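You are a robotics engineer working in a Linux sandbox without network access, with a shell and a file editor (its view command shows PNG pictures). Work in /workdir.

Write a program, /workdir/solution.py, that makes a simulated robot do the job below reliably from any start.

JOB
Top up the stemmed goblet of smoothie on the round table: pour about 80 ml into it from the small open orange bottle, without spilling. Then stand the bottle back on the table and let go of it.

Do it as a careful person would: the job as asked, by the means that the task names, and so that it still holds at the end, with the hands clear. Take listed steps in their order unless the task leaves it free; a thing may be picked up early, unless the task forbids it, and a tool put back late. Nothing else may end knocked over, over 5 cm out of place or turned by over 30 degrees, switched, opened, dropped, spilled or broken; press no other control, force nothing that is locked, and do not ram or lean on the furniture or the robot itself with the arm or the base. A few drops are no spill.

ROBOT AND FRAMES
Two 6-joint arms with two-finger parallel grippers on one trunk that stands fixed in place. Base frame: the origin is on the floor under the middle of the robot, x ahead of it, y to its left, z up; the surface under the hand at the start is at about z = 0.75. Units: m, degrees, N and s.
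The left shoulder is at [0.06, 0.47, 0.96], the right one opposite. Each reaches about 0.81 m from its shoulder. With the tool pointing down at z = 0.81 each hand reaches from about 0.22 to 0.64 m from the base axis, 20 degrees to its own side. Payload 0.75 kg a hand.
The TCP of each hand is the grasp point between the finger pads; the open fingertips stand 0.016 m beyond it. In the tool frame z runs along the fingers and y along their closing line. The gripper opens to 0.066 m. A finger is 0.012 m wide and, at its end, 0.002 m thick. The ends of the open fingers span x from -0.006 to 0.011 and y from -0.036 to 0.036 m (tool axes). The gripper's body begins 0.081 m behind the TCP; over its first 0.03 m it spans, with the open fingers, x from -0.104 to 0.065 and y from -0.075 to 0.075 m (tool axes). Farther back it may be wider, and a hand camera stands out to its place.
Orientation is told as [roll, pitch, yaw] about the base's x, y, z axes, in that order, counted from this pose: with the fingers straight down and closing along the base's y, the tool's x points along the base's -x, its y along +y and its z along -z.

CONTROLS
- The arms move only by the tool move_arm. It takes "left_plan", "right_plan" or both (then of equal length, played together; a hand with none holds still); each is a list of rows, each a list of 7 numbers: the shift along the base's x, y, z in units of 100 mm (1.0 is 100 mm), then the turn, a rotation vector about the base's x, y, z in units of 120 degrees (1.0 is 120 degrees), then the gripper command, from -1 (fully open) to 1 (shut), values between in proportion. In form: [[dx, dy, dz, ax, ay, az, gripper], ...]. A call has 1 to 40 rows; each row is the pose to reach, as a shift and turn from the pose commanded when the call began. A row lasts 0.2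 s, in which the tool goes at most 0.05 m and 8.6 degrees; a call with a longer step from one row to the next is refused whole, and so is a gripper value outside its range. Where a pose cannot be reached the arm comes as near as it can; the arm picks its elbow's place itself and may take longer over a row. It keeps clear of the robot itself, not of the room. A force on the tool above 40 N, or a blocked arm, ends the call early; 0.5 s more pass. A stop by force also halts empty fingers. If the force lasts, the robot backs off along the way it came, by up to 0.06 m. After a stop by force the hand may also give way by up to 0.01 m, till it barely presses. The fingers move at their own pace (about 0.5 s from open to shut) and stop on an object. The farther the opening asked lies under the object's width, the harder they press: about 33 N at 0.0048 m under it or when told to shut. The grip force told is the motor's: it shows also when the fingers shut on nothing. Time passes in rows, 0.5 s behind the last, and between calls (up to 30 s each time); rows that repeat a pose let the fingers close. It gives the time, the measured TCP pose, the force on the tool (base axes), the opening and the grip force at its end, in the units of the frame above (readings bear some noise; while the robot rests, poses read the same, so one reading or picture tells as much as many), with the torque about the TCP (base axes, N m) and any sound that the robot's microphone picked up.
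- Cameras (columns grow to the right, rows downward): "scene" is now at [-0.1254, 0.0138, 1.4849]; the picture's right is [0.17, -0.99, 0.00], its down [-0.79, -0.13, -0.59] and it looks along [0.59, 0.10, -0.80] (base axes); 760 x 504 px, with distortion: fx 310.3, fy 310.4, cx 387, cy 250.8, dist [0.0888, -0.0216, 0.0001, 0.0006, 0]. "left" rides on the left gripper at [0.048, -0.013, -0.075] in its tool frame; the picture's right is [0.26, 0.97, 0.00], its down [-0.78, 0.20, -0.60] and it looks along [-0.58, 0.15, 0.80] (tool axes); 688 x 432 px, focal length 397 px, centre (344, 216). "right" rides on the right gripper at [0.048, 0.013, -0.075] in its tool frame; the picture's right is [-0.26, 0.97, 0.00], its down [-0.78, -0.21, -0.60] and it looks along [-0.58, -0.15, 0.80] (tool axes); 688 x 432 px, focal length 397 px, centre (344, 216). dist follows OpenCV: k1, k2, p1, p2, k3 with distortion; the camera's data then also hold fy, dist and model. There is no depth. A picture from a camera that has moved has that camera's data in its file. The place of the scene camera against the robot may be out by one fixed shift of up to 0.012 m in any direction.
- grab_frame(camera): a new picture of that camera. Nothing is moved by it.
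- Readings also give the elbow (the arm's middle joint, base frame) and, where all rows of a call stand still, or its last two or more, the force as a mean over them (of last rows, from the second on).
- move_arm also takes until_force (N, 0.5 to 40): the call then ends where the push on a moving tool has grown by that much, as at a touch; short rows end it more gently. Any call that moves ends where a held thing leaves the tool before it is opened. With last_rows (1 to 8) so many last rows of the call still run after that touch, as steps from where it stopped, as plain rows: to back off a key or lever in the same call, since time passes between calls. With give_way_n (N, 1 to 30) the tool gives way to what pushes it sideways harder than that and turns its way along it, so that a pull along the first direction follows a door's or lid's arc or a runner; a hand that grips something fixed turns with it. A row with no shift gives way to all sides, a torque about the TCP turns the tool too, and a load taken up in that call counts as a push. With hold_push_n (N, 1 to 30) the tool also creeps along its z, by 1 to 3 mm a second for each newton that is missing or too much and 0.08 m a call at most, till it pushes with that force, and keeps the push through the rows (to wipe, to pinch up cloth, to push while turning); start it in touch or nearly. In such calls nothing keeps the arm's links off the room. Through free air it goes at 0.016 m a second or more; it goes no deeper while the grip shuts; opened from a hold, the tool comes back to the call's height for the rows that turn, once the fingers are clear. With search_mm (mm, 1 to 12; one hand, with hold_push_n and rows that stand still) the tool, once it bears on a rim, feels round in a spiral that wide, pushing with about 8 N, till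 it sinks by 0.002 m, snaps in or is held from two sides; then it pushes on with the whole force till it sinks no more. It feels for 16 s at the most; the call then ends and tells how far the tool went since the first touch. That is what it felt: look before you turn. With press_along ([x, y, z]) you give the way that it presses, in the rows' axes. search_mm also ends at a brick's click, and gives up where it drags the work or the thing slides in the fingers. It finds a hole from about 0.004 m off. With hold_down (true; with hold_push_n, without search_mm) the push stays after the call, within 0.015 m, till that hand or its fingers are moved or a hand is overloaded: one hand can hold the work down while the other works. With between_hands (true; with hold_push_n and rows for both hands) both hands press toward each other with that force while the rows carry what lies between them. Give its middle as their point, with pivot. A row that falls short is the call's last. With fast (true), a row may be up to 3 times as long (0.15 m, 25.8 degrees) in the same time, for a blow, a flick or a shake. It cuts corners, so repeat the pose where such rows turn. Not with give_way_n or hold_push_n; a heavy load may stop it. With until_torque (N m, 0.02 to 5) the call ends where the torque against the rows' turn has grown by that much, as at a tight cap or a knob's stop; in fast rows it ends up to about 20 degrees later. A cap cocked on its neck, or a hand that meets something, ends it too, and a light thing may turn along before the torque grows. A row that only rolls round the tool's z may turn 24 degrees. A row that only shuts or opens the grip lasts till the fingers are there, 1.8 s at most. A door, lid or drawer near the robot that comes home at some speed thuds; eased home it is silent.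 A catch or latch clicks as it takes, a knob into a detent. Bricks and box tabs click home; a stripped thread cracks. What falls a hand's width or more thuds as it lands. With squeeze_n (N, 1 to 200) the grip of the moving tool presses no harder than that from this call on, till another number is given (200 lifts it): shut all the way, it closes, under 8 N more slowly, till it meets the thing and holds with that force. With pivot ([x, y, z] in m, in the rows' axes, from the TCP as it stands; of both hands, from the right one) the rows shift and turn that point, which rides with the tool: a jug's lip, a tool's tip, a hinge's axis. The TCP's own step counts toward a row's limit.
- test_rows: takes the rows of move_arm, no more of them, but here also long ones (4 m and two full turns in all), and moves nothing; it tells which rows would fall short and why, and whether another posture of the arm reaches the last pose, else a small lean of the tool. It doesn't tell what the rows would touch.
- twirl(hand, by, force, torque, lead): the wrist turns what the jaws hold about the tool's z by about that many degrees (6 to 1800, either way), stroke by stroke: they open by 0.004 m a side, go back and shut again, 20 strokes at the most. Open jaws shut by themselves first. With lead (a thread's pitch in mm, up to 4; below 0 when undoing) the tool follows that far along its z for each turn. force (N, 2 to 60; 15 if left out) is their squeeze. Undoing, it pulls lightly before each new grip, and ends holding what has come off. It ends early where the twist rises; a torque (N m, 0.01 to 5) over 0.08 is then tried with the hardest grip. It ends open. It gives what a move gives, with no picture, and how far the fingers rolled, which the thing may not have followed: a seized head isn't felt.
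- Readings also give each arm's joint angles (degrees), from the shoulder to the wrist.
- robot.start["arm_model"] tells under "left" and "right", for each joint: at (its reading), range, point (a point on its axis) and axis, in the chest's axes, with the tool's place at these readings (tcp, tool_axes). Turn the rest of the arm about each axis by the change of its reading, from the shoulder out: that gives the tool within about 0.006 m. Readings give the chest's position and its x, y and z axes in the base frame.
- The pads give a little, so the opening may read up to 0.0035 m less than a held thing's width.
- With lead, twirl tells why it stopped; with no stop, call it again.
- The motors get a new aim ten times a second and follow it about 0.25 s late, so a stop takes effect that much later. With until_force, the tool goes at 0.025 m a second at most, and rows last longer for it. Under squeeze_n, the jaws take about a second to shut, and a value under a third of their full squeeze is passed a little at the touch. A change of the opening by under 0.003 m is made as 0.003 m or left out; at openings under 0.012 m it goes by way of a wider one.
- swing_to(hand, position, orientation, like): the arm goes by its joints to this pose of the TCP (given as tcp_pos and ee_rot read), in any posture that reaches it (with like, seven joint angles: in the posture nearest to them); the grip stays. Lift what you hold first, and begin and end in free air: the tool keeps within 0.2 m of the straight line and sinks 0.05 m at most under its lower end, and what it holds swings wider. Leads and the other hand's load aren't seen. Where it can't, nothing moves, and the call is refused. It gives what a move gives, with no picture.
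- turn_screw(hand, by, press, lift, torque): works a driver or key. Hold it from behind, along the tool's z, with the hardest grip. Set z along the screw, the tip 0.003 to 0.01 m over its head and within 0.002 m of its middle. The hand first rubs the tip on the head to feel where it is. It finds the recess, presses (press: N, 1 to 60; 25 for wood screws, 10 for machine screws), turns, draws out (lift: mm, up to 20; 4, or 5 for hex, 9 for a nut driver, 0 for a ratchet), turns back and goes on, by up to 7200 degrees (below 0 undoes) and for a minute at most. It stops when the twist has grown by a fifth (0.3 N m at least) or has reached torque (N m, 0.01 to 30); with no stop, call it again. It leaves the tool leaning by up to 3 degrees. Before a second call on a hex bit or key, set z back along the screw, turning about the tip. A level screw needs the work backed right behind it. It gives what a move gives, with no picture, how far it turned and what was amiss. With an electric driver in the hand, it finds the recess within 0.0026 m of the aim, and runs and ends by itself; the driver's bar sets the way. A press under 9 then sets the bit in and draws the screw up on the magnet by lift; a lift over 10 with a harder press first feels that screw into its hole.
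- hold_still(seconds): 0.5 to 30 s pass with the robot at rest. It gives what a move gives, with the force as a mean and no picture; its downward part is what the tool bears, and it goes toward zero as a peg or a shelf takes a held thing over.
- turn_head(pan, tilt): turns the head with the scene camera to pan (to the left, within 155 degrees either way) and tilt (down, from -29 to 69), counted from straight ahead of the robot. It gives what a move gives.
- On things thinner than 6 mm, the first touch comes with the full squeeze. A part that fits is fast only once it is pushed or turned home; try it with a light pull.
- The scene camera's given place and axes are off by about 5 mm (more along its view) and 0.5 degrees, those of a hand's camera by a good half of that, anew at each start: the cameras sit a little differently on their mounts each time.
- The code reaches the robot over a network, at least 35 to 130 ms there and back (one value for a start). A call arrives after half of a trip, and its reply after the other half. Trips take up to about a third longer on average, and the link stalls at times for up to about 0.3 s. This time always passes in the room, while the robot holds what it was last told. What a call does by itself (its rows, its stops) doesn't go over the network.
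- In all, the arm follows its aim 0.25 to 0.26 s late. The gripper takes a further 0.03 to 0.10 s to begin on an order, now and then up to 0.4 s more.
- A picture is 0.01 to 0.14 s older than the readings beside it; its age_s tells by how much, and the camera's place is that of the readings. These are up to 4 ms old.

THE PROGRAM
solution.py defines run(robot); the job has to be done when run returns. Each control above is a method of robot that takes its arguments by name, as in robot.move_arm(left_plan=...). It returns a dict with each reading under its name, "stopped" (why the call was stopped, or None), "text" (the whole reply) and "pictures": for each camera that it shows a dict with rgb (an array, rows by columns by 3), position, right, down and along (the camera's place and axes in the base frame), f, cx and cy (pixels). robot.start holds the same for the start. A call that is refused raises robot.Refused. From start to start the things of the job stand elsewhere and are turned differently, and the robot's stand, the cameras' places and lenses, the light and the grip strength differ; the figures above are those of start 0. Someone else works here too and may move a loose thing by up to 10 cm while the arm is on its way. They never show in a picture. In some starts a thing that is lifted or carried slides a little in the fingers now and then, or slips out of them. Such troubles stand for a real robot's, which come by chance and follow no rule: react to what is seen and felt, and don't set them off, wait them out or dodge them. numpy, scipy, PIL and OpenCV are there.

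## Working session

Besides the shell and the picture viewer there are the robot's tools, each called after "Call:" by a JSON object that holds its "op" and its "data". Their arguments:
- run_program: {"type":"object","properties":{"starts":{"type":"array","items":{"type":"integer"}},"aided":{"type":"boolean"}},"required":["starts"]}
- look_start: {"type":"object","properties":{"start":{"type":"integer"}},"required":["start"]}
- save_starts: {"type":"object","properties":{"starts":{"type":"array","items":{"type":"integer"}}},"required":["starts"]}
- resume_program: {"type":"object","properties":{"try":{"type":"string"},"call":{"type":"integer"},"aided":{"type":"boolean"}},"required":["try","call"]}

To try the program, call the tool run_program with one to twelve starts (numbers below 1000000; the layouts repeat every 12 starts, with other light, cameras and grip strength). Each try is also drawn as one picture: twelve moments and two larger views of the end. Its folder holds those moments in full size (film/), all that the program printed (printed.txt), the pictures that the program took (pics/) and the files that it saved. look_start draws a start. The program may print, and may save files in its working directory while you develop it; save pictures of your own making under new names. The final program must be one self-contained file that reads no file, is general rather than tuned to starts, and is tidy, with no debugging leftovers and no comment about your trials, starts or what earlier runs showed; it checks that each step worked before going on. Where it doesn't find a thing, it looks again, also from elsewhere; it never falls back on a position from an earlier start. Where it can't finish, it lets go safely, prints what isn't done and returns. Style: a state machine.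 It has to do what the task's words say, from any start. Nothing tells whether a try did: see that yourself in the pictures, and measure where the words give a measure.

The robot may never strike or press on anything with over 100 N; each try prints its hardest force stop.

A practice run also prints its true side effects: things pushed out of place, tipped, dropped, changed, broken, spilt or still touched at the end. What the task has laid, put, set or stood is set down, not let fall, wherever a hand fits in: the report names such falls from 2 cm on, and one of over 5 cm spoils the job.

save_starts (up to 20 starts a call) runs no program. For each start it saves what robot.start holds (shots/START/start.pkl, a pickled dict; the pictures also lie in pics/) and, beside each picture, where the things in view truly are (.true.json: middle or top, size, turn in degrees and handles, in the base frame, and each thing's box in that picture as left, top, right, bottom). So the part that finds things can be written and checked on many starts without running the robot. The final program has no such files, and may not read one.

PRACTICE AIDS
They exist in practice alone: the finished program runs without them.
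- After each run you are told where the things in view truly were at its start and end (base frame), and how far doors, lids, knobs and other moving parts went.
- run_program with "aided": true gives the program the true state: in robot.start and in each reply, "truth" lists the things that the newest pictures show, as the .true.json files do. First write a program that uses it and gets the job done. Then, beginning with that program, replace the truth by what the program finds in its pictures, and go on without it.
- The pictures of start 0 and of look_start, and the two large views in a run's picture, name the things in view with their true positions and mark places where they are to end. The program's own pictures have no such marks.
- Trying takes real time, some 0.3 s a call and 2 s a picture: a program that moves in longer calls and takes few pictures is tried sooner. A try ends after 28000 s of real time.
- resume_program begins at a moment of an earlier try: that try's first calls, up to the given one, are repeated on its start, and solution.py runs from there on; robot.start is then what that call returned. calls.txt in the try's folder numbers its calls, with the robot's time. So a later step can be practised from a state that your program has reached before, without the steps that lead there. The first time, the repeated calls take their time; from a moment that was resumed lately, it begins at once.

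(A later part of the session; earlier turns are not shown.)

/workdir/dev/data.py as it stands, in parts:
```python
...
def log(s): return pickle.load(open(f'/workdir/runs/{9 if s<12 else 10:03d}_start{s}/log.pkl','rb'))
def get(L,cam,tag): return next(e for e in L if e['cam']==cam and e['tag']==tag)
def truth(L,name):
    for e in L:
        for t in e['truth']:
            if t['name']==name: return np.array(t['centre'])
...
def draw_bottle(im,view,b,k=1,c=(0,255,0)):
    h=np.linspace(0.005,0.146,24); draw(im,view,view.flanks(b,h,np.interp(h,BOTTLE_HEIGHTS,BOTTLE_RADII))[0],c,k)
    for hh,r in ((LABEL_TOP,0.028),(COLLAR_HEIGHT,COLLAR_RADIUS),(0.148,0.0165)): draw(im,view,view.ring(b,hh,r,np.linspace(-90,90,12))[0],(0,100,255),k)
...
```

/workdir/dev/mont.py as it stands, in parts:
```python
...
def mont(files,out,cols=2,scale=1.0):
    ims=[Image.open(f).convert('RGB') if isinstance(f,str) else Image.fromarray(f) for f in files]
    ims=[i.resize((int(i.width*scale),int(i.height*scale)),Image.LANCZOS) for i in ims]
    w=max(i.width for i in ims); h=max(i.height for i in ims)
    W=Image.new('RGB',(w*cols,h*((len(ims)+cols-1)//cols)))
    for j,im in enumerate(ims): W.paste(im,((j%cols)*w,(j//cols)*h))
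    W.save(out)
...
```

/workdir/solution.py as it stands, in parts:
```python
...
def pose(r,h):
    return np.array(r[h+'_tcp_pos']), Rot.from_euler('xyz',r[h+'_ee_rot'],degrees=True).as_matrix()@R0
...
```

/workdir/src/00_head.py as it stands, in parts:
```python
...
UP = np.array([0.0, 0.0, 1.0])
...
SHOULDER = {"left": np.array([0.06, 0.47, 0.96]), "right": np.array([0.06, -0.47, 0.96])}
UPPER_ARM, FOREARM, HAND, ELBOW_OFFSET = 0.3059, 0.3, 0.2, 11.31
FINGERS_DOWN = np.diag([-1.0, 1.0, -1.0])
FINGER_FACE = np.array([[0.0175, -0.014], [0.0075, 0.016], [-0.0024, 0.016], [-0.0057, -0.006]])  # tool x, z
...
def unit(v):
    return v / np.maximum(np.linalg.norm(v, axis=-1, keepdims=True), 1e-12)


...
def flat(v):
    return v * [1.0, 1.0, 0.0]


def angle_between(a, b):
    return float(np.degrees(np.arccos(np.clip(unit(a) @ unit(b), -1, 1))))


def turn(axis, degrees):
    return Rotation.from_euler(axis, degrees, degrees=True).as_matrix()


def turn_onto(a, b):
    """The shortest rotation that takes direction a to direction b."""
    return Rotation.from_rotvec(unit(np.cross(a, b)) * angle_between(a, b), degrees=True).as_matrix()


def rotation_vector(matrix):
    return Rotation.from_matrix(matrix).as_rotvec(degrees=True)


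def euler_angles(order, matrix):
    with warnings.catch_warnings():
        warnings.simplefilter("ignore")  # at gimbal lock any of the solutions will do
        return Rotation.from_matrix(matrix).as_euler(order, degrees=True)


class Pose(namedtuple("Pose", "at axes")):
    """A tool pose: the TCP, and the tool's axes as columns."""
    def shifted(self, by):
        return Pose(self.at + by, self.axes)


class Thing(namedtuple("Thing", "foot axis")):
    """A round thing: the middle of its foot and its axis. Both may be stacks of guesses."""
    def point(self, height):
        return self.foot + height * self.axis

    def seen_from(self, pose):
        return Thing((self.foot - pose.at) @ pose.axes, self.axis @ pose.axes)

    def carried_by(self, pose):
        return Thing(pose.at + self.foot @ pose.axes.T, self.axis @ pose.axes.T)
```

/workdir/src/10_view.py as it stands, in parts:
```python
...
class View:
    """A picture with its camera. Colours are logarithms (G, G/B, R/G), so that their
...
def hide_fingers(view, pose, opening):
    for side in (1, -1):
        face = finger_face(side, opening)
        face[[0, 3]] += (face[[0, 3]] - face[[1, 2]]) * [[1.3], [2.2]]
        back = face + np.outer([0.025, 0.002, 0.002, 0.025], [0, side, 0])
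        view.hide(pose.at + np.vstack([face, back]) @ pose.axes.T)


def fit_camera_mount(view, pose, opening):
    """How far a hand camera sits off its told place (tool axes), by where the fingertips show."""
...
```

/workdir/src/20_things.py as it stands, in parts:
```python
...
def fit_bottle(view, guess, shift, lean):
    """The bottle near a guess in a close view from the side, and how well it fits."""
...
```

```bash
cd /workdir && cat dev/base0.py dev/exp2.py dev/data.py dev/t1.py dev/mont.py
```

```text
import numpy as np, pickle, time
from scipy.spatial.transform import Rotation as Rot
R0=np.diag([-1.,1,-1])
SH={'left':np.array([0.06,0.47,0.96]),'right':np.array([0.06,-0.47,0.96])}
def pose(r,h):
    return np.array(r[h+'_tcp_pos']), Rot.from_euler('xyz',r[h+'_ee_rot'],degrees=True).as_matrix()@R0
def euler(R):
    import warnings
    with warnings.catch_warnings():
        warnings.simplefilter('ignore')
        return Rot.from_matrix(R@R0).as_euler('xyz',degrees=True).tolist()
def heading(h,p):
    return np.degrees(np.arctan2(p[1]-SH[h][1],p[0]-SH[h][0]))
def toolR(head,dip,roll=0):
    return Rot.from_euler('z',head,degrees=True).as_matrix()@Rot.from_euler('y',dip-90,degrees=True).as_matrix()@R0@Rot.from_euler('z',roll,degrees=True).as_matrix()
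def joints(h,p,dip,roll):
    hd=heading(h,p); R=toolR(hd,dip,roll); w=p-0.2*R[:,2]-SH[h]
    r=np.hypot(*w[:2]); z=w[2]; d=min(np.hypot(r,z),0.605); a,b=0.3059,0.3
    A=np.degrees(np.arccos((a*a+d*d-b*b)/(2*a*d))); B=np.degrees(np.arccos((b*b+d*d-a*a)/(2*b*d))); e=np.degrees(np.arctan2(z,r))
    q2=90-(e+A)-11.31; fe=e-B; q3=90-q2-fe; q5=fe+dip
    s=1 if h=='right' else -1
    return [s*hd,q2,0,q3,0,q5,s*roll]
class Bot:
    def __init__(s,robot):
        s.robot=robot; s.r=robot.start; s.cmd={h:pose(s.r,h) for h in SH}; s.grip={h:(-1 if s.r[h+'_opening']>0.063 else 1) for h in SH}; s.log=[]
    def swing(s,h,p,dip,roll=0):
        p=np.array(p,float); R=toolR(heading(h,p),dip,roll)
        s.r=s.robot.swing_to(hand=h,position=p.tolist(),orientation=euler(R),like=[float(v) for v in joints(h,p,dip,roll)])
        s.cmd[h]=(p,R); s.show('swing',h)
    def go(s,h,way,step=0.03,turn=6,hold=0,**kw):
        p0,Ra=s.cmd[h]; rows=[]; pp,Rp=p0,Ra
        for p,R in way:
            p=np.array(p,float); rv=Rot.from_matrix(R@Rp.T).as_rotvec()
            n=max(1,int(np.ceil(max(np.linalg.norm(p-pp)/step,np.degrees(np.linalg.norm(rv))/turn)-1e-6)))
            for i in range(1,n+1):
                pi=pp+(p-pp)*i/n; Ri=Rot.from_rotvec(rv*i/n).as_matrix()@Rp
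                rows.append([*((pi-p0)*10),*(Rot.from_matrix(Ri@Ra.T).as_rotvec(degrees=True)/120),s.grip[h]])
            pp,Rp=p,R
        rows+= [rows[-1]]*hold
        s.r=s.robot.move_arm(**{h+'_plan':[[float(v) for v in r] for r in rows]},**kw)
        s.cmd[h]=(pp,Rp); s.show('go',h)
    def show(s,tag,h):
        r=s.r; p,R=pose(r,h)
        print(tag,h,'t',r['clock'],'p',p,'err mm',np.round((p-s.cmd[h][0])*1000,1),'deg',np.round(Rot.from_matrix(s.cmd[h][1].T@R).as_rotvec(degrees=True),1),'q',r[h+'_joint angles'],'F',r[h+'_force'],'T',r[h+'_ft_torque'],'open',r[h+'_opening'],r[h+'_finger_force'],r['stopped'],list(r.get('pictures',{})))
    def pic(s,c,tag=''):
        r=s.robot.grab_frame(camera=c)
        s.log.append(dict(tag=tag,cam=c,pic=r['pictures'][c],truth=r.get('truth'),r={k:v for k,v in s.r.items() if k!='pictures'},cmd=dict(s.cmd)))
        return r
    def save(s): pickle.dump(s.log,open('log.pkl','wb'))
def things(r):
    t=r['truth']
    if isinstance(t,dict): t=t['things']
    return {x['name']:x for x in t}
def cyl(h,p,R):
    hd=heading(h,p); L=toolR(hd,0).T@R
    z=L[:,2]; dip=np.degrees(np.arctan2(z[0],z[2])); M=toolR(hd,dip).T@R
    return np.array([hd,np.hypot(*(p-SH[h])[:2]),p[2],dip,np.degrees(np.arctan2(M[1,0],M[0,0]))])
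def uncyl(h,c):
    a=np.radians(c[0]); return np.array([SH[h][0]+c[1]*np.cos(a),SH[h][1]+c[1]*np.sin(a),c[2]]),toolR(c[0],c[3],c[4])
def sweep(b,h,p,dip,roll=0,step=0.04,turn=7):
    p=np.array(p,float); c0=cyl(h,*b.cmd[h]); c1=np.array([heading(h,p),np.hypot(*(p-SH[h])[:2]),p[2],dip,roll])
    n=1
    while True:
        way=[b.cmd[h]]+[uncyl(h,c0+(c1-c0)*i/n) for i in range(1,n+1)]
        if all(np.linalg.norm(a[0]-c[0])<step and Rot.from_matrix(a[1]@c[1].T).magnitude()<np.radians(turn) for a,c in zip(way,way[1:])): break
        n+=1
    way=way[1:]
    for i in range(0,n,24): b.go(h,way[i:i+24],step=0.05,turn=8.5)
def reach(b,h,p,R,n=3,tol=0.002,**kw):
    p=np.array(p,float)
    for i in range(n):
        pm,Rm=pose(b.r,h)
        if i and np.linalg.norm(p-pm)<tol: break
        b.go(h,[(b.cmd[h][0]+p-pm,R@Rm.T@b.cmd[h][1])],**kw)
def ik(h,p,R):
    w=np.array(p)-0.2*R[:,2]-SH[h]; psi=np.degrees(np.arctan2(w[1],w[0]))
    r=np.hypot(*w[:2]); z=w[2]; d=min(np.hypot(r,z),0.605); a,b=0.3059,0.3
    A=np.degrees(np.arccos((a*a+d*d-b*b)/(2*a*d))); B=np.degrees(np.arccos((b*b+d*d-a*a)/(2*b*d))); e=np.degrees(np.arctan2(z,r))
    q2=90-(e+A)-11.31; fe=e-B; q3=90-q2-fe
    x,y,c=Rot.from_matrix(toolR(psi,-fe).T@R).as_euler('ZYZ',degrees=True)
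    if abs(x)>90: x,y,c=(x%360)-180,-y,(c%360)-180
    return np.array([psi,q2,q3,x,y,c])
def qread(r,h):
    s=1 if h=='right' else -1
    return np.array(r[h+'_joint angles'])[[0,1,3,4,5,6]]*[s,1,1,s,1,s]
def run(robot):
    b=Bot(robot); D=[]
    def show(tag,h):
        D.append((tag,h,ik(h,*b.cmd[h]),qread(b.r,h),ik(h,*pose(b.r,h)),pose(b.r,h)[0]))
        bad=[(k,v) for k,v in b.r.items() if 'reach' in k or 'sound' in k or 'short' in str(v) and k!='text']
        if bad or b.r['stopped']: print(tag,h,b.cmd[h][0],b.r['stopped'],bad)
    b.show=show
    try:
        T=things(robot.start); B=np.array(T['smoothie bottle']['centre']); G=np.array(T['goblet']['centre'])
        hd=np.radians(heading('left',G)); u=np.array([np.cos(hd),np.sin(hd),0])
        b.swing('right',[0.5,-0.35,1.1],0,0)
        b.swing('left',[0.53,0.38,1.1],0,0)
        b.swing('left',[0.53,0.38,1.1],-10,-165)
        b.r=robot.turn_head(pan=0,tilt=48)
        b.pic('scene','survey')
        p=G-u*0.14; p[2]=0.98
        sweep(b,'left',p+[0,0,0.1],5,-165)
        sweep(b,'left',p,-10,-165); b.pic('left','low')
        sweep(b,'left',p+[0,0,0.12],-10,-165)
        sweep(b,'left',[0.53,0.38,1.1],-10,-165)
        rng=np.random.default_rng(int(abs(robot.start['left_tcp_pos'][1])*1e4))
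        c=G.copy(); c[2]=1.08; c[1]-=0.08
        sweep(b,'right',c,0)
        for i in range(5): sweep(b,'right',c+rng.normal(0,0.015,3),rng.normal(0,2),rng.normal(0,4))
        neck=B[0]<0.25
        hd=heading('right',B) if neck else max(heading('right',B),np.interp(B[0]-0.012,[0.232,0.254,0.276,0.292,0.301],[105,90,75,60,45]))
        v=np.array([np.cos(np.radians(hd)),np.sin(np.radians(hd)),0]); w=np.array([-v[1],v[0],0])
        g=np.array([B[0],B[1],0.885 if neck else 0.82])
        sweep(b,'right',g*[1,1,0]-v*0.11+[0,0,1.04],10)
        b.go('right',[(g-v*0.11+[0,0,0.1],toolR(hd,15))])
        reach(b,'right',g-v*0.11+[0,0,0.015]+w*rng.normal(0,0.012),toolR(hd,30)); b.pic('right','far')
        reach(b,'right',g-v*0.058,toolR(hd,25 if neck else 15)); b.pic('right','near'); b.pic('scene','near')
    finally:
        b.save(); pickle.dump(D,open('fr.pkl','wb'))
import pickle, glob, numpy as np, sys
sys.path.insert(0,'/workdir/dev'); sys.path.insert(0,'/workdir')
from mont import mont
np.set_printoptions(suppress=True,precision=1,linewidth=200)
def log(s): return pickle.load(open(f'/workdir/runs/{9 if s<12 else 10:03d}_start{s}/log.pkl','rb'))
def get(L,cam,tag): return next(e for e in L if e['cam']==cam and e['tag']==tag)
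def truth(L,name):
    for e in L:
        for t in e['truth']:
            if t['name']==name: return np.array(t['centre'])
import cv2, time
for _f in sorted(glob.glob('/workdir/src/*.py')): exec(compile(open(_f).read(),_f,'exec'))
def rpose(r,h): return Pose(np.array(r[h+'_tcp_pos']),turn('xyz',r[h+'_ee_rot'])@FINGERS_DOWN)
def draw(im,view,P,c=(0,255,0),k=1):
    for u in view.pixels(P).reshape(-1,2):
        if np.all(np.abs(u)<5000): cv2.circle(im,tuple(int(round(x)) for x in ((u+.5)*k-.5)),1,c,-1)
def draw_bottle(im,view,b,k=1,c=(0,255,0)):
    h=np.linspace(0.005,0.146,24); draw(im,view,view.flanks(b,h,np.interp(h,BOTTLE_HEIGHTS,BOTTLE_RADII))[0],c,k)
    for hh,r in ((LABEL_TOP,0.028),(COLLAR_HEIGHT,COLLAR_RADIUS),(0.148,0.0165)): draw(im,view,view.ring(b,hh,r,np.linspace(-90,90,12))[0],(0,100,255),k)
def draw_label(im,view,b,spin,k=1):
    for l,r,lo,hi in LABEL_PANELS:
        for a,h in [(a,h) for a in np.linspace(l,r,12) for h in (lo,hi)]+[(a,h) for a in (l,r) for h in np.arange(lo,hi,0.004)]:
            if np.cos(np.radians(a-spin))>0.3: draw(im,view,view.ring(b,h,0.028,np.array([a-spin]))[0],(255,0,255),k)
from data import *
import data
ims=[]; fits={}
for s in range(24):
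    L=log(s); B=truth(L,'smoothie bottle'); out=[]
    for tag in ('far','near'):
        e=get(L,'right',tag); v=View(e['pic']); P=rpose(e['r'],'right'); t=time.time()
        m,qm=fit_camera_mount(v,P,0.0662); v.origin=v.origin+P.axes@m; hide_fingers(v,P,0.066)
        g=Thing(B-[0,0,0.074],UP); b,q=fit_bottle(v,g,[0.06,0.06,0.035],12) if tag=='far' else fit_bottle(v,b,0.025,8); fits[s,tag]=(v.origin,b,data.SPIN)
        out+=[(b.point(0.075)-g.point(0.075))*1000,np.degrees(b.axis[:2]),round(q,2),round((data.SPIN+[t for t in e['truth'] if 'bottle' in t['name']][0]['yaw']-np.degrees(np.arctan2(*(v.origin-b.foot)[1::-1]))+180)%360-180),'||']
        if (tag=='near')==bool(s%2):
            im=e['pic']['rgb'].copy(); im[v.hidden>0,2]=120; draw_bottle(im,v,b); ims.append(np.ascontiguousarray(im[0:340,190:540]))
    print(s,*out,round(time.time()-t,2))
mont(ims,'/tmp/m.png',6,0.75)
pickle.dump({k:(o,tuple(b),sp) for k,(o,b,sp) in fits.items()},open('/tmp/fits.pkl','wb'))
import sys
from PIL import Image
def mont(files,out,cols=2,scale=1.0):
    ims=[Image.open(f).convert('RGB') if isinstance(f,str) else Image.fromarray(f) for f in files]
    ims=[i.resize((int(i.width*scale),int(i.height*scale)),Image.LANCZOS) for i in ims]
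    w=max(i.width for i in ims); h=max(i.height for i in ims)
    W=Image.new('RGB',(w*cols,h*((len(ims)+cols-1)//cols)))
    for j,im in enumerate(ims): W.paste(im,((j%cols)*w,(j//cols)*h))
    W.save(out)
if __name__=='__main__':
    mont(sys.argv[4:],sys.argv[1],int(sys.argv[2]),float(sys.argv[3]))
```

```bash
cd /workdir/dev && cat > v1.py <<'E'
from data import *
mont([get(log(s),'scene','survey')['pic']['rgb'] for s in (0,1,8,9,16,23)],'/tmp/a.png',2,1.0)
mont([get(log(s),'left','low')['pic']['rgb'] for s in (0,1,2,3,4,5,6,7,8,9,10,11)],'/tmp/b.png',3,0.75)
E
python3 v1.py
```

```text
(no output)
```

View /tmp/a.png

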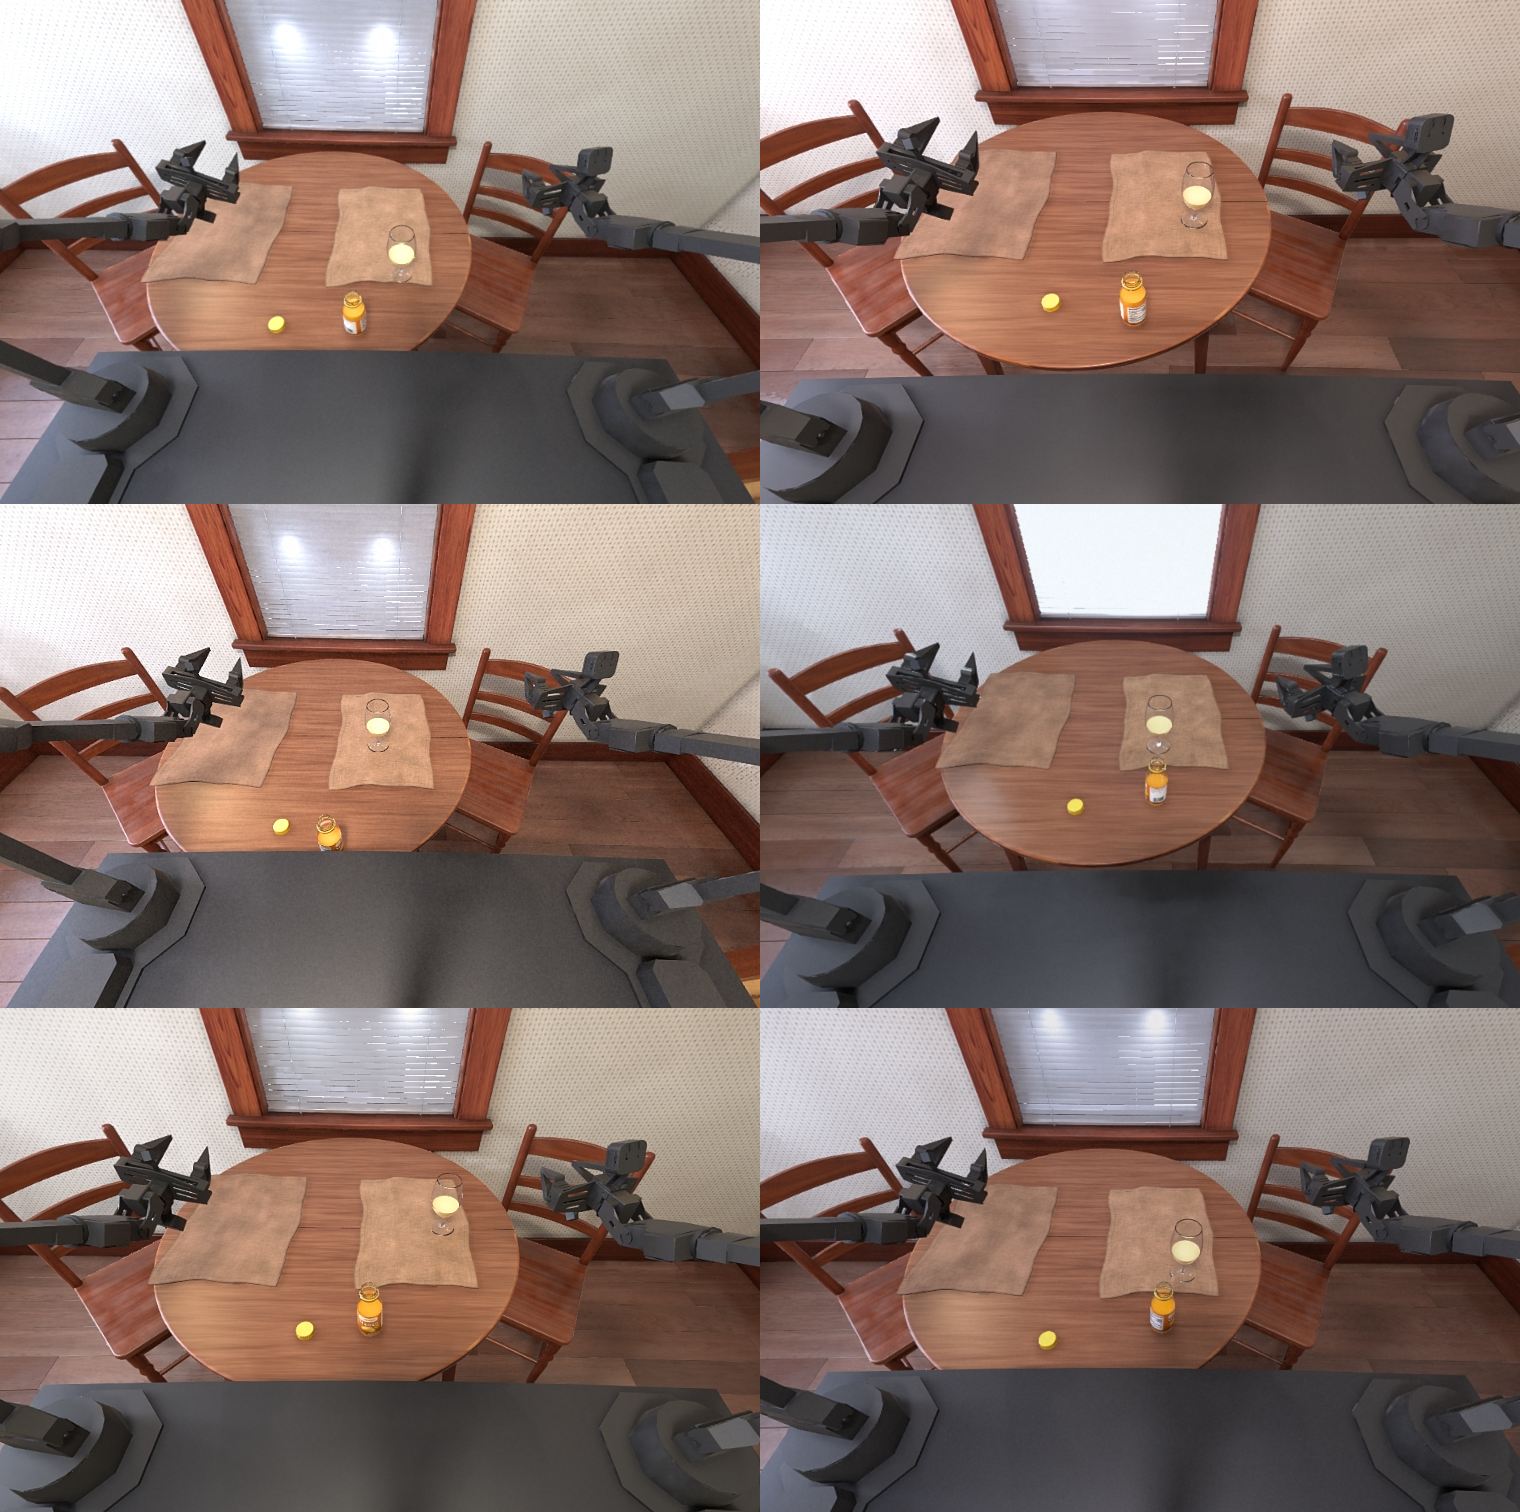

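View /tmp/b.png

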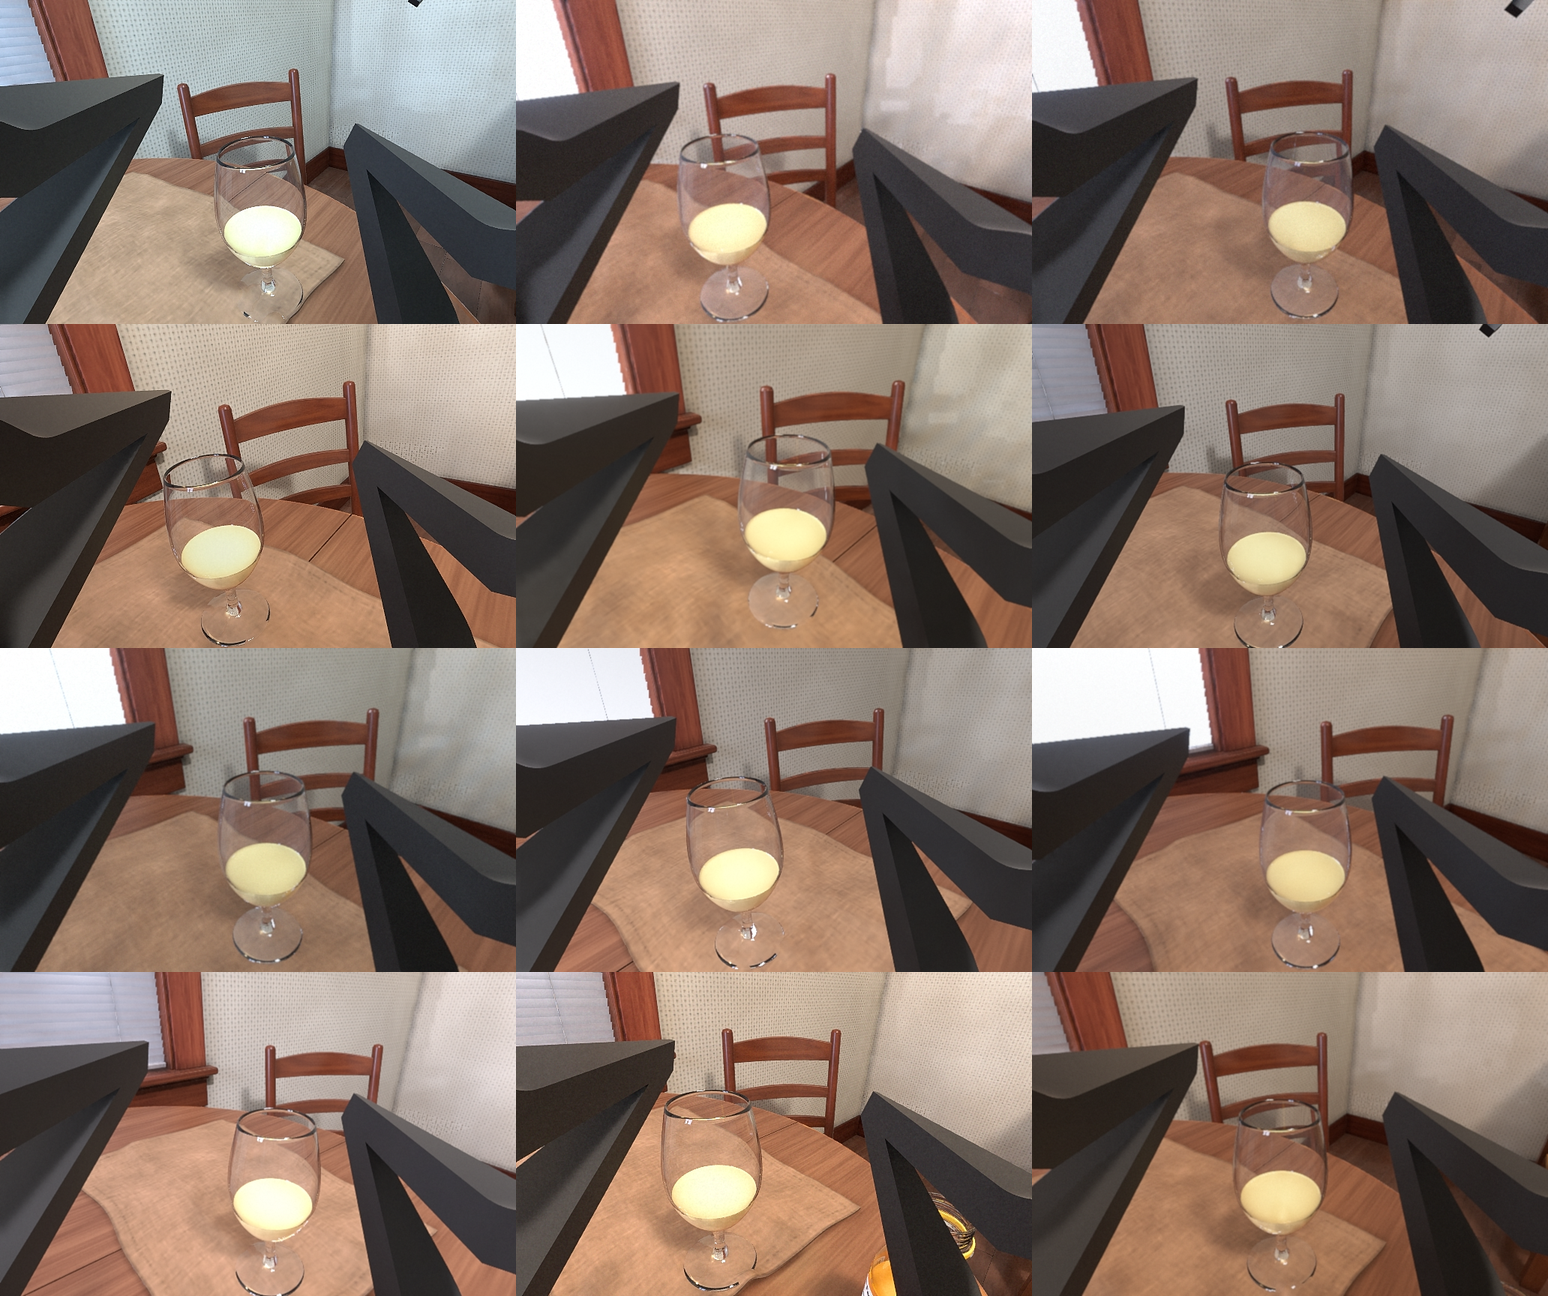

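```bash
cd /workdir && cat > src/30_arm.py <<'E'
# ---------------------------------------------------------------- the arms

class Setback(Exception):
    """A step didn't work out."""


def tool_axes(heading, dip, roll=0.0):
    """Fingers pointing toward a heading and dipped below level; at roll 0 the camera is underneath."""
    return turn("z", heading) @ turn("y", dip - 90) @ FINGERS_DOWN @ turn("z", roll)


def heading_of(direction):
    return float(np.degrees(np.arctan2(direction[1], direction[0])))


def toward(heading):
    return turn("z", heading)[:, 0]


class Arm:
    """One arm. Its joints are soft, so the pose that it reads trails the pose that it is aimed at."""

    def __init__(self, robot, hand):
        self.robot, self.hand, self.shoulder = robot, hand, SHOULDER[hand]
        self.grip = OPEN
        self.camera_offset = np.zeros(3)
        self.note(robot.start)
        self.aim = self.pose

    def note(self, reply):
        self.pose = Pose(np.array(reply[f"{self.hand}_tcp_pos"]),
                         turn("xyz", reply[f"{self.hand}_ee_rot"]) @ FINGERS_DOWN)
        self.opening = reply[f"{self.hand}_opening"]
        self.clock = reply["clock"]

    def look(self):
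        view = View(self.robot.grab_frame(camera=self.hand)["pictures"][self.hand])
        view.origin += self.pose.axes @ self.camera_offset
        return view

    def heading_to(self, point):
        return heading_of(point - self.shoulder)

    def outward(self, point, dip, roll=0.0):
        """The pose at a point with the fingers pointing away from the shoulder."""
        return Pose(np.array(point), tool_axes(self.heading_to(point), dip, roll))

    def swing(self, point, dip, roll=0.0):
        """Go by the joints to an outward pose, with the elbow up and the forearm untwisted."""
        target = self.outward(point, dip, roll)
        wrist = target.at - HAND * target.axes[:, 2] - self.shoulder
        span = np.linalg.norm(wrist)
        rise = 90 - angle_between(wrist, UP)
        upper, fore = (np.degrees(np.arccos(min((a * a + span * span - b * b) / (2 * a * span), 1)))
                       for a, b in ((UPPER_ARM, FOREARM), (FOREARM, UPPER_ARM)))
        side = 1 if self.hand == "right" else -1
        joints = [side * self.heading_to(point), 90 - rise - upper - ELBOW_OFFSET, 0,
                  upper + fore + ELBOW_OFFSET, 0, rise - fore + dip, side * roll]
        reply = self.robot.swing_to(hand=self.hand, position=target.at.tolist(), like=[float(q) for q in joints],
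                                    orientation=euler_angles("xyz", target.axes @ FINGERS_DOWN).tolist())
        self.arrive(reply, target)

    def arrive(self, reply, aim):
        self.note(reply)
        trouble = reply["stopped"] or next((key for key in reply if "out of reach" in key), None)
        self.aim = self.pose if trouble else aim
        if trouble:
            raise Setback(f"the {self.hand} arm didn't get there: {trouble}")

    def play(self, aims, **options):
        for first in range(0, len(aims), 20):
            part = aims[first:first + 20]
            rows = [[*(10 * (aim.at - self.aim.at)), *(rotation_vector(aim.axes @ self.aim.axes.T) / 120), self.grip]
                    for aim in part]
            self.arrive(self.robot.move_arm(**{f"{self.hand}_plan": np.array(rows).tolist()}, **options), part[-1])

    def way(self, target, step, turn_step, arc):
        """Aims that lead smoothly to a target, in a straight line or on an arc round the shoulder."""
        swing = self.heading_to(target.at) - self.heading_to(self.aim.at) if arc else 0.0
        start, end = self.aim.at - self.shoulder, turn("z", -swing) @ (target.at - self.shoulder)
        twist = rotation_vector(turn("z", -swing) @ target.axes @ self.aim.axes.T)
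        length = np.linalg.norm(end - start) + abs(np.radians(swing)) * np.linalg.norm([start, end], axis=1).max()
        count = int(1.6 * max(length / step, (np.linalg.norm(twist) + abs(swing)) / turn_step)) + 1
        shares = (1 - np.cos(np.pi * np.arange(1, count + 1) / count)) / 2
        return [Pose(self.shoulder + turn("z", share * swing) @ (start + share * (end - start)),
                     turn("z", share * swing) @ turn_by(share * twist) @ self.aim.axes) for share in shares]

    def sweep(self, target, step=0.045, turn_step=8.0):
        self.play(self.way(target, step, turn_step, arc=True))

    def nudge(self, target, step=0.02, turn_step=5.0):
        """Move the aim by what the readings still lack of a target."""
        aim = Pose(self.aim.at + target.at - self.pose.at, target.axes @ self.pose.axes.T @ self.aim.axes)
        self.play(self.way(aim, step, turn_step, arc=False))

    def settle(self, target, within=0.002, tries=3):
        for _ in range(tries):
            self.nudge(target)
            if np.linalg.norm(target.at - self.pose.at) < within:
                break

    def set_grip(self, grip, rows=5):
        self.grip = grip
        self.play([self.aim] * rows)

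    def wait(self, seconds):
        self.note(self.robot.hold_still(seconds=seconds))


E
python3 - <<'E'
import re
p='/workdir/src/00_head.py'; s=open(p).read()
s=s.replace('''def turn_onto(a, b):
    """The shortest rotation that takes direction a to direction b."""
    return Rotation.from_rotvec(unit(np.cross(a, b)) * angle_between(a, b), degrees=True).as_matrix()
''','''def turn_by(vector):
    return Rotation.from_rotvec(vector, degrees=True).as_matrix()


def turn_onto(a, b):
    """The shortest rotation that takes direction a to direction b."""
    return turn_by(unit(np.cross(a, b)) * angle_between(a, b))
''')
s=s.replace('FINGERS_DOWN = np','OPEN, SHUT = -1.0, 1.0\nFINGERS_DOWN = np')
open(p,'w').write(s)
E
cat > dev/spy.py <<'E'


# ---- development only
import pickle as _pickle, time as _time, traceback as _tb
np.set_printoptions(suppress=True, precision=1, linewidth=200)
LOG = []
class Spy:
    def __init__(s, robot):
        s._r = robot; s.start = robot.start; s.Refused = robot.Refused; s.last = robot.start; s.truth = {}; s.tag = ''; s.calls=[]
        s._t(robot.start)
    def _t(s, r):
        for t in r.get('truth') or []: s.truth[t['name']] = t
    def __getattr__(s, name):
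        f = getattr(s._r, name)
        def call(**kw):
            r = f(**kw); s._t(r)
            if name == 'grab_frame':
                c = kw['camera']
                LOG.append(dict(tag=s.tag, cam=c, pic=r['pictures'][c], truth=r.get('truth'), r={k: v for k, v in s.last.items() if k not in ('pictures','arm_model')}, notes={}))
            elif 'clock' in r:
                s.last = r; s.calls.append((s.tag,name,kw,{k: v for k, v in r.items() if k != 'pictures'}))
                odd = [(k, v) for k, v in r.items() if 'sound' in k or 'hear' in k or 'reach' in k]
                if odd or r['stopped']: print('!!', s.tag, name, r['stopped'], odd)
            return r
        return call
_run = run
def run(robot):
    spy = Spy(robot)
    try: _run(spy)
    except Exception: print(_tb.format_exc())
    finally:
        _pickle.dump(LOG, open('log.pkl', 'wb')); _pickle.dump(spy.calls, open('calls.pkl', 'wb'))
E
cat > dev/exp4.py <<'E'
def run(robot):
    R, L = Arm(robot,'right'), Arm(robot,'left')
    R.swing([0.5,-0.35,1.1],0); L.swing([0.53,0.38,1.1],0); L.swing([0.53,0.38,1.1],-10,-165)
    robot.turn_head(pan=0,tilt=48)
    robot.tag='mount'; R.camera_offset,q=fit_camera_mount(R.look(),R.pose,0.0662); print('mount',R.camera_offset*1000,q)
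    robot.tag='survey'; robot.grab_frame(camera='scene')
    B=np.array(robot.truth['smoothie bottle']['centre']); G=np.array(robot.truth['goblet']['centre'])
    hd=max(R.heading_to(B),np.interp(B[0]-0.03,[0.232,0.254,0.276,0.292,0.32],[105,90,80,70,45]))
    v=toward(hd); b=Thing(B-[0,0,0.074],UP); H=0.072
    def stance(b,back,dip,rise=0):
        lean=turn_onto(UP,b.axis)
        return Pose(b.point(H+rise)-back*lean@v,lean@tool_axes(hd,dip))
    R.sweep(R.outward(flat(B)-0.11*v+[0,0,1.02],10))
    R.sweep(stance(b,0.11,30,0.02))
    def see(b,shift,lean):
        view=R.look(); hide_fingers(view,R.pose,R.opening); b,q=fit_bottle(view,b,shift,lean); LOG[-1]['notes']=dict(b=tuple(b),origin=view.origin)
        t=b.seen_from(R.pose); print(robot.tag,'t',R.clock,'b',(b.point(H)-B)*1000,np.degrees(b.axis[:2]),round(q,2),'in tool',t.point(H)*1000,np.degrees(t.axis[1:]), 'true',(np.array(robot.truth['smoothie bottle']['centre'])-B)*1000,robot.truth['smoothie bottle'].get('tilt'))
        return b
    robot.tag='far'; b=see(b,[0.06,0.06,0.035],12)
    for tag,back,dip in (('near',0.07,18),('near2',0.05,12),('mid',0.025,12),('in',-0.004,12)):
        robot.tag=tag; R.settle(stance(b,back,dip)); b=see(b,0.02,8)
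    robot.tag='shut'; R.set_grip(SHUT); print(R.opening,robot.last['right_finger_force']); b=see(b,0.01,8)
    held=b.seen_from(R.pose)
    robot.tag='lift'; R.sweep(R.aim.shifted(0.06*UP),0.02); see(held.carried_by(R.pose),0.01,8); robot.grab_frame(camera='scene')
    R.sweep(R.outward(flat(R.aim.at)+1.04*UP,5),0.03,4); robot.tag='high'; see(held.carried_by(R.pose),0.01,8); robot.grab_frame(camera='scene')
    G=np.array(robot.truth['goblet']['centre'])
    side=toward(R.heading_to(G)-97)
    R.sweep(R.outward(flat(G)+0.1*side+1.03*UP,5),0.03,4)
    p=flat(G)-0.16*toward(L.heading_to(G))+0.97*UP
    L.sweep(L.outward(p+0.05*UP,-20,-165)); L.sweep(L.outward(p,-20,-165))
    robot.tag='over'
    for c in ('scene','left','right'): robot.grab_frame(camera=c)
    print(robot.truth['smoothie bottle'],R.pose.at)
E
cat > build.sh <<'E'
#!/bin/bash
# usage: build.sh [dev files...]
cd /workdir
python3 - "$@" <<'P'
import glob,sys
parts=[open(f).read().strip('\n') for f in sorted(glob.glob('src/*.py'))+['dev/'+a+'.py' for a in sys.argv[1:]]]
open('solution.py','w').write('\n\n\n'.join(parts)+'\n')
P
python3 -m py_compile solution.py
E
chmod +x build.sh; ./build.sh exp4 spy
```

```text
(no output)
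```

Call:
{"op": "run_program", "data": {"starts": [1,9,5], "aided": true}}

```text
start 1: the program ran to its end; ended at 58 s after 36 calls; force stops 0; side effects: bottle mango is still touched; picture: runs/011_start1/film.png
truly, at the start (base frame, m): smoothie bottle middle [0.346, 0.039, 0.824], turned 55.0 degrees; goblet middle [0.655, -0.119, 0.837], turned 84.0 degrees; lid middle [0.38, 0.23, 0.757], turned -90.0 degrees
truly, at the end (base frame, m): smoothie bottle middle [0.686, -0.23, 1.023], turned 17.0 degrees; goblet middle [0.655, -0.119, 0.837], turned 84.0 degrees; placemat middle [0.745, -0.036, 0.752], its own corners [[0.501, 0.122, 0.752], [0.51, -0.194, 0.752], [0.973, -0.185, 0.753], [0.964, 0.131, 0.752]], 100% lying open; lid middle [0.38, 0.23, 0.757], turned -90.0 degrees
mount [-1.7  3.4 -1.5] 0.4533311001351524
far t 17.8 b [ -8.1  10.5 -14. ] [4.7 1.4] 0.57 in tool [-37.4  11.  117.3] [ -3.4 -26.2] true [0. 0. 0.] 0
near t 21.9 b [ -7.6  12.9 -10.8] [3.7 0.3] 0.54 in tool [-25.4   2.5  66.6] [  0.7 -19.1] true [0. 0. 0.] 0
near2 t 24.6 b [-5.7 16.  -8.1] [ 2.3 -0.6] 0.48 in tool [-14.2  -1.2  52.1] [  0.7 -13.4] true [0. 0. 0.] 0
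mid t 28.1 b [-9.2 11.2 -9.7] [4.5 1. ] 0.5 in tool [-4.   0.4 18.2] [-1.3 -9.5] true [0. 0. 0.] 0
in t 31.5 b [ 2.  22.   4.1] [-1.3 -2.7] 0.38 in tool [-17.9  -3.6   5.7] [  3.2 -18. ] true [0. 0. 0.] 0
0.0486 25.2
shut t 34.8 b [-4.2 13.2  3.3] [-1.3 -2.9] 0.4 in tool [-13.5  -2.   -4.9] [  3.5 -18.1] true [-1.  1.  0.] 0
lift t 37.9 b [-4.7 10.7 39. ] [ 1.8 -0.6] 0.41 in tool [-13.1  -2.8  -4.5] [  2.  -16.7] true [-3. -2. 37.] 1
high t 41.9 b [ -4.4  19.5 192.1] [-2.7 -4.1] 0.41 in tool [-13.7  -1.   -1.5] [  0.7 -13.7] true [ -2.   4. 189.] 8
{'name': 'smoothie bottle', 'centre': [0.686, -0.23, 1.023], 'size': [0.056, 0.056, 0.148], 'yaw': 17.0, 'tilt': 10, 'foot_top_z': [0.944, 1.101]} [ 0.7 -0.2  1. ]

start 9: the program ran to its end; ended at 51 s after 32 calls; force stops 0; side effects: bottle mango is still touched; picture: runs/011_start9/film.png
truly, at the start (base frame, m): smoothie bottle middle [0.412, -0.03, 0.824], turned 164.0 degrees; goblet middle [0.604, -0.041, 0.837], turned 12.0 degrees; lid middle [0.38, 0.18, 0.757], turned -90.0 degrees
truly, at the end (base frame, m): smoothie bottle middle [0.639, -0.103, 1.004], turned 138.0 degrees; goblet middle [0.604, -0.041, 0.837], turned 12.0 degrees; lid middle [0.38, 0.18, 0.757], turned -90.0 degrees; placemat middle [0.745, -0.085, 0.752], its own corners [[0.503, 0.071, 0.752], [0.51, -0.242, 0.752], [0.973, -0.235, 0.753], [0.964, 0.081, 0.752]], 100% lying open
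mount [ 0.6  0.8 -1.9] 0.5073469152409139
far t 17.0 b [ 26.6 -27.6   8.4] [ 3.8 -4. ] 0.6 in tool [-50.7 -38.3  97. ] [ -5.5 -29.8] true [0. 0. 0.] 0
near t 20.2 b [ 27.2 -26.3  12.8] [ 3.3 -3.9] 0.58 in tool [-27.5  -0.6  66.3] [  0.6 -18.2] true [0. 0. 0.] 0
near2 t 23.9 b [ 24.3 -26.6  12. ] [ 3.3 -3.9] 0.55 in tool [-8.3  2.1 46.1] [ -0.1 -11.5] true [0. 0. 0.] 0
mid t 26.4 b [ 25.  -23.4  13.3] [ 2.1 -4.7] 0.51 in tool [-6.5  1.5 28.3] [  0.1 -12.5] true [0. 0. 0.] 0
in t 29.1 b [ 26.5 -11.   21.9] [ 1.  -7.1] 0.49 in tool [-10.1   8.5   4.9] [ -0.5 -14.6] true [0. 0. 0.] 0
0.0476 32.5
shut t 32.5 b [ 36.4 -13.8  28.2] [ -3.5 -11.5] 0.47 in tool [-18.1  -1.9   6.8] [  0.1 -20.8] true [ 3. -3.  0.] 1
lift t 35.5 b [ 35.7 -15.9  67.1] [ -4. -12.] 0.48 in tool [-17.8  -2.6   4.5] [  0.4 -23. ] true [ 4. -4. 40.] 1
high t 39.2 b [ 36.6 -12.1 199. ] [-7.8 -8.4] 0.5 in tool [-17.4  -1.5   6.6] [  0.2 -19.7] true [ 10.  -2. 172.] 6
{'name': 'smoothie bottle', 'centre': [0.639, -0.103, 1.004], 'size': [0.056, 0.056, 0.148], 'yaw': 138.0, 'tilt': 8, 'foot_top_z': [0.925, 1.082]} [ 0.7 -0.1  1. ]

start 5: the program ran to its end; ended at 54 s after 33 calls; force stops 0; side effects: bottle mango is still touched; picture: runs/011_start5/film.png
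truly, at the start (base frame, m): smoothie bottle middle [0.261, -0.064, 0.824], turned -139.0 degrees; goblet middle [0.516, -0.091, 0.837], turned 155.0 degrees; lid middle [0.28, 0.18, 0.757], turned -90.0 degrees
truly, at the end (base frame, m): smoothie bottle middle [0.562, -0.188, 1.026], turned 145.0 degrees; goblet middle [0.516, -0.091, 0.837], turned 155.0 degrees; lid middle [0.28, 0.18, 0.757], turned -90.0 degrees; placemat middle [0.645, -0.085, 0.752], its own corners [[0.401, 0.072, 0.752], [0.41, -0.243, 0.752], [0.873, -0.234, 0.753], [0.864, 0.081, 0.752]], 100% lying open
mount [-2.1 -0.9  4.6] 0.49510598235194253
far t 18.1 b [  1.    1.  -13.7] [-2.1  3.9] 0.58 in tool [-30.9  -5.  110.8] [  1.2 -25.2] true [0. 0. 0.] 0
near t 21.8 b [ -1.6   1.  -11.6] [-1.9  3.4] 0.56 in tool [-23.7   3.1  65.6] [  0.1 -18. ] true [0. 0. 0.] 0
near2 t 24.4 b [ -2.1   0.6 -11.1] [-1.6  3.6] 0.56 in tool [-11.8   0.2  48.6] [ -0.1 -12.1] true [0. 0. 0.] 0
mid t 27.0 b [-1.7  1.6 -9.7] [-1.5  3.4] 0.54 in tool [-5.8 -1.6 24.8] [ -0.5 -11.6] true [0. 0. 0.] 0
in t 29.5 b [-0.8  2.5 -7.9] [-1.8  3.1] 0.48 in tool [-1.4 -1.  -3.8] [  0.4 -12.2] true [0. 0. 0.] 0
0.0488 32.7
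shut t 32.7 b [-0.5  6.5 -5.5] [-1.8  2.7] 0.48 in tool [-4.6 -0.5 -1.7] [  0.4 -12.4] true [0. 1. 0.] 0
lift t 35.6 b [-1.3  6.5 39. ] [-0.7  4.1] 0.47 in tool [-4.6 -0.4 -1.5] [  0.3 -12.3] true [-2.  1. 45.] 2
high t 41.0 b [  2.1   8.6 199.7] [-3.8 -5.5] 0.47 in tool [-8.9 -1.   0.5] [  0.8 -14.8] true [  0.  -2. 198.] 7
{'name': 'smoothie bottle', 'centre': [0.562, -0.188, 1.026], 'size': [0.056, 0.056, 0.148], 'yaw': 145.0, 'tilt': 9, 'foot_top_z': [0.948, 1.105]} [ 0.6 -0.2  1. ]
```

```bash
cd /workdir/dev && cat >> data.py <<'E'
def rlog(run,s): return pickle.load(open(f'/workdir/runs/{run:03d}_start{s}/log.pkl','rb'))
E
cat > v2.py <<'E'
from data import *
ims=[]
for s in (1,9,5):
    L=rlog(11,s)
    for tag in ('mid','in','high'):
        e=get(L,'right',tag); v=View(e['pic']); v.origin=e['notes']['origin']; im=e['pic']['rgb'].copy(); draw_bottle(im,v,Thing(*e['notes']['b'])); ims.append(im)
for c in ('left','right'):
  for s in (1,9,5): ims.append(get(rlog(11,s),c,'over')['pic']['rgb'])
mont(ims,'/tmp/a.png',3,0.75)
E
python3 v2.py
```

```text
(no output)
```

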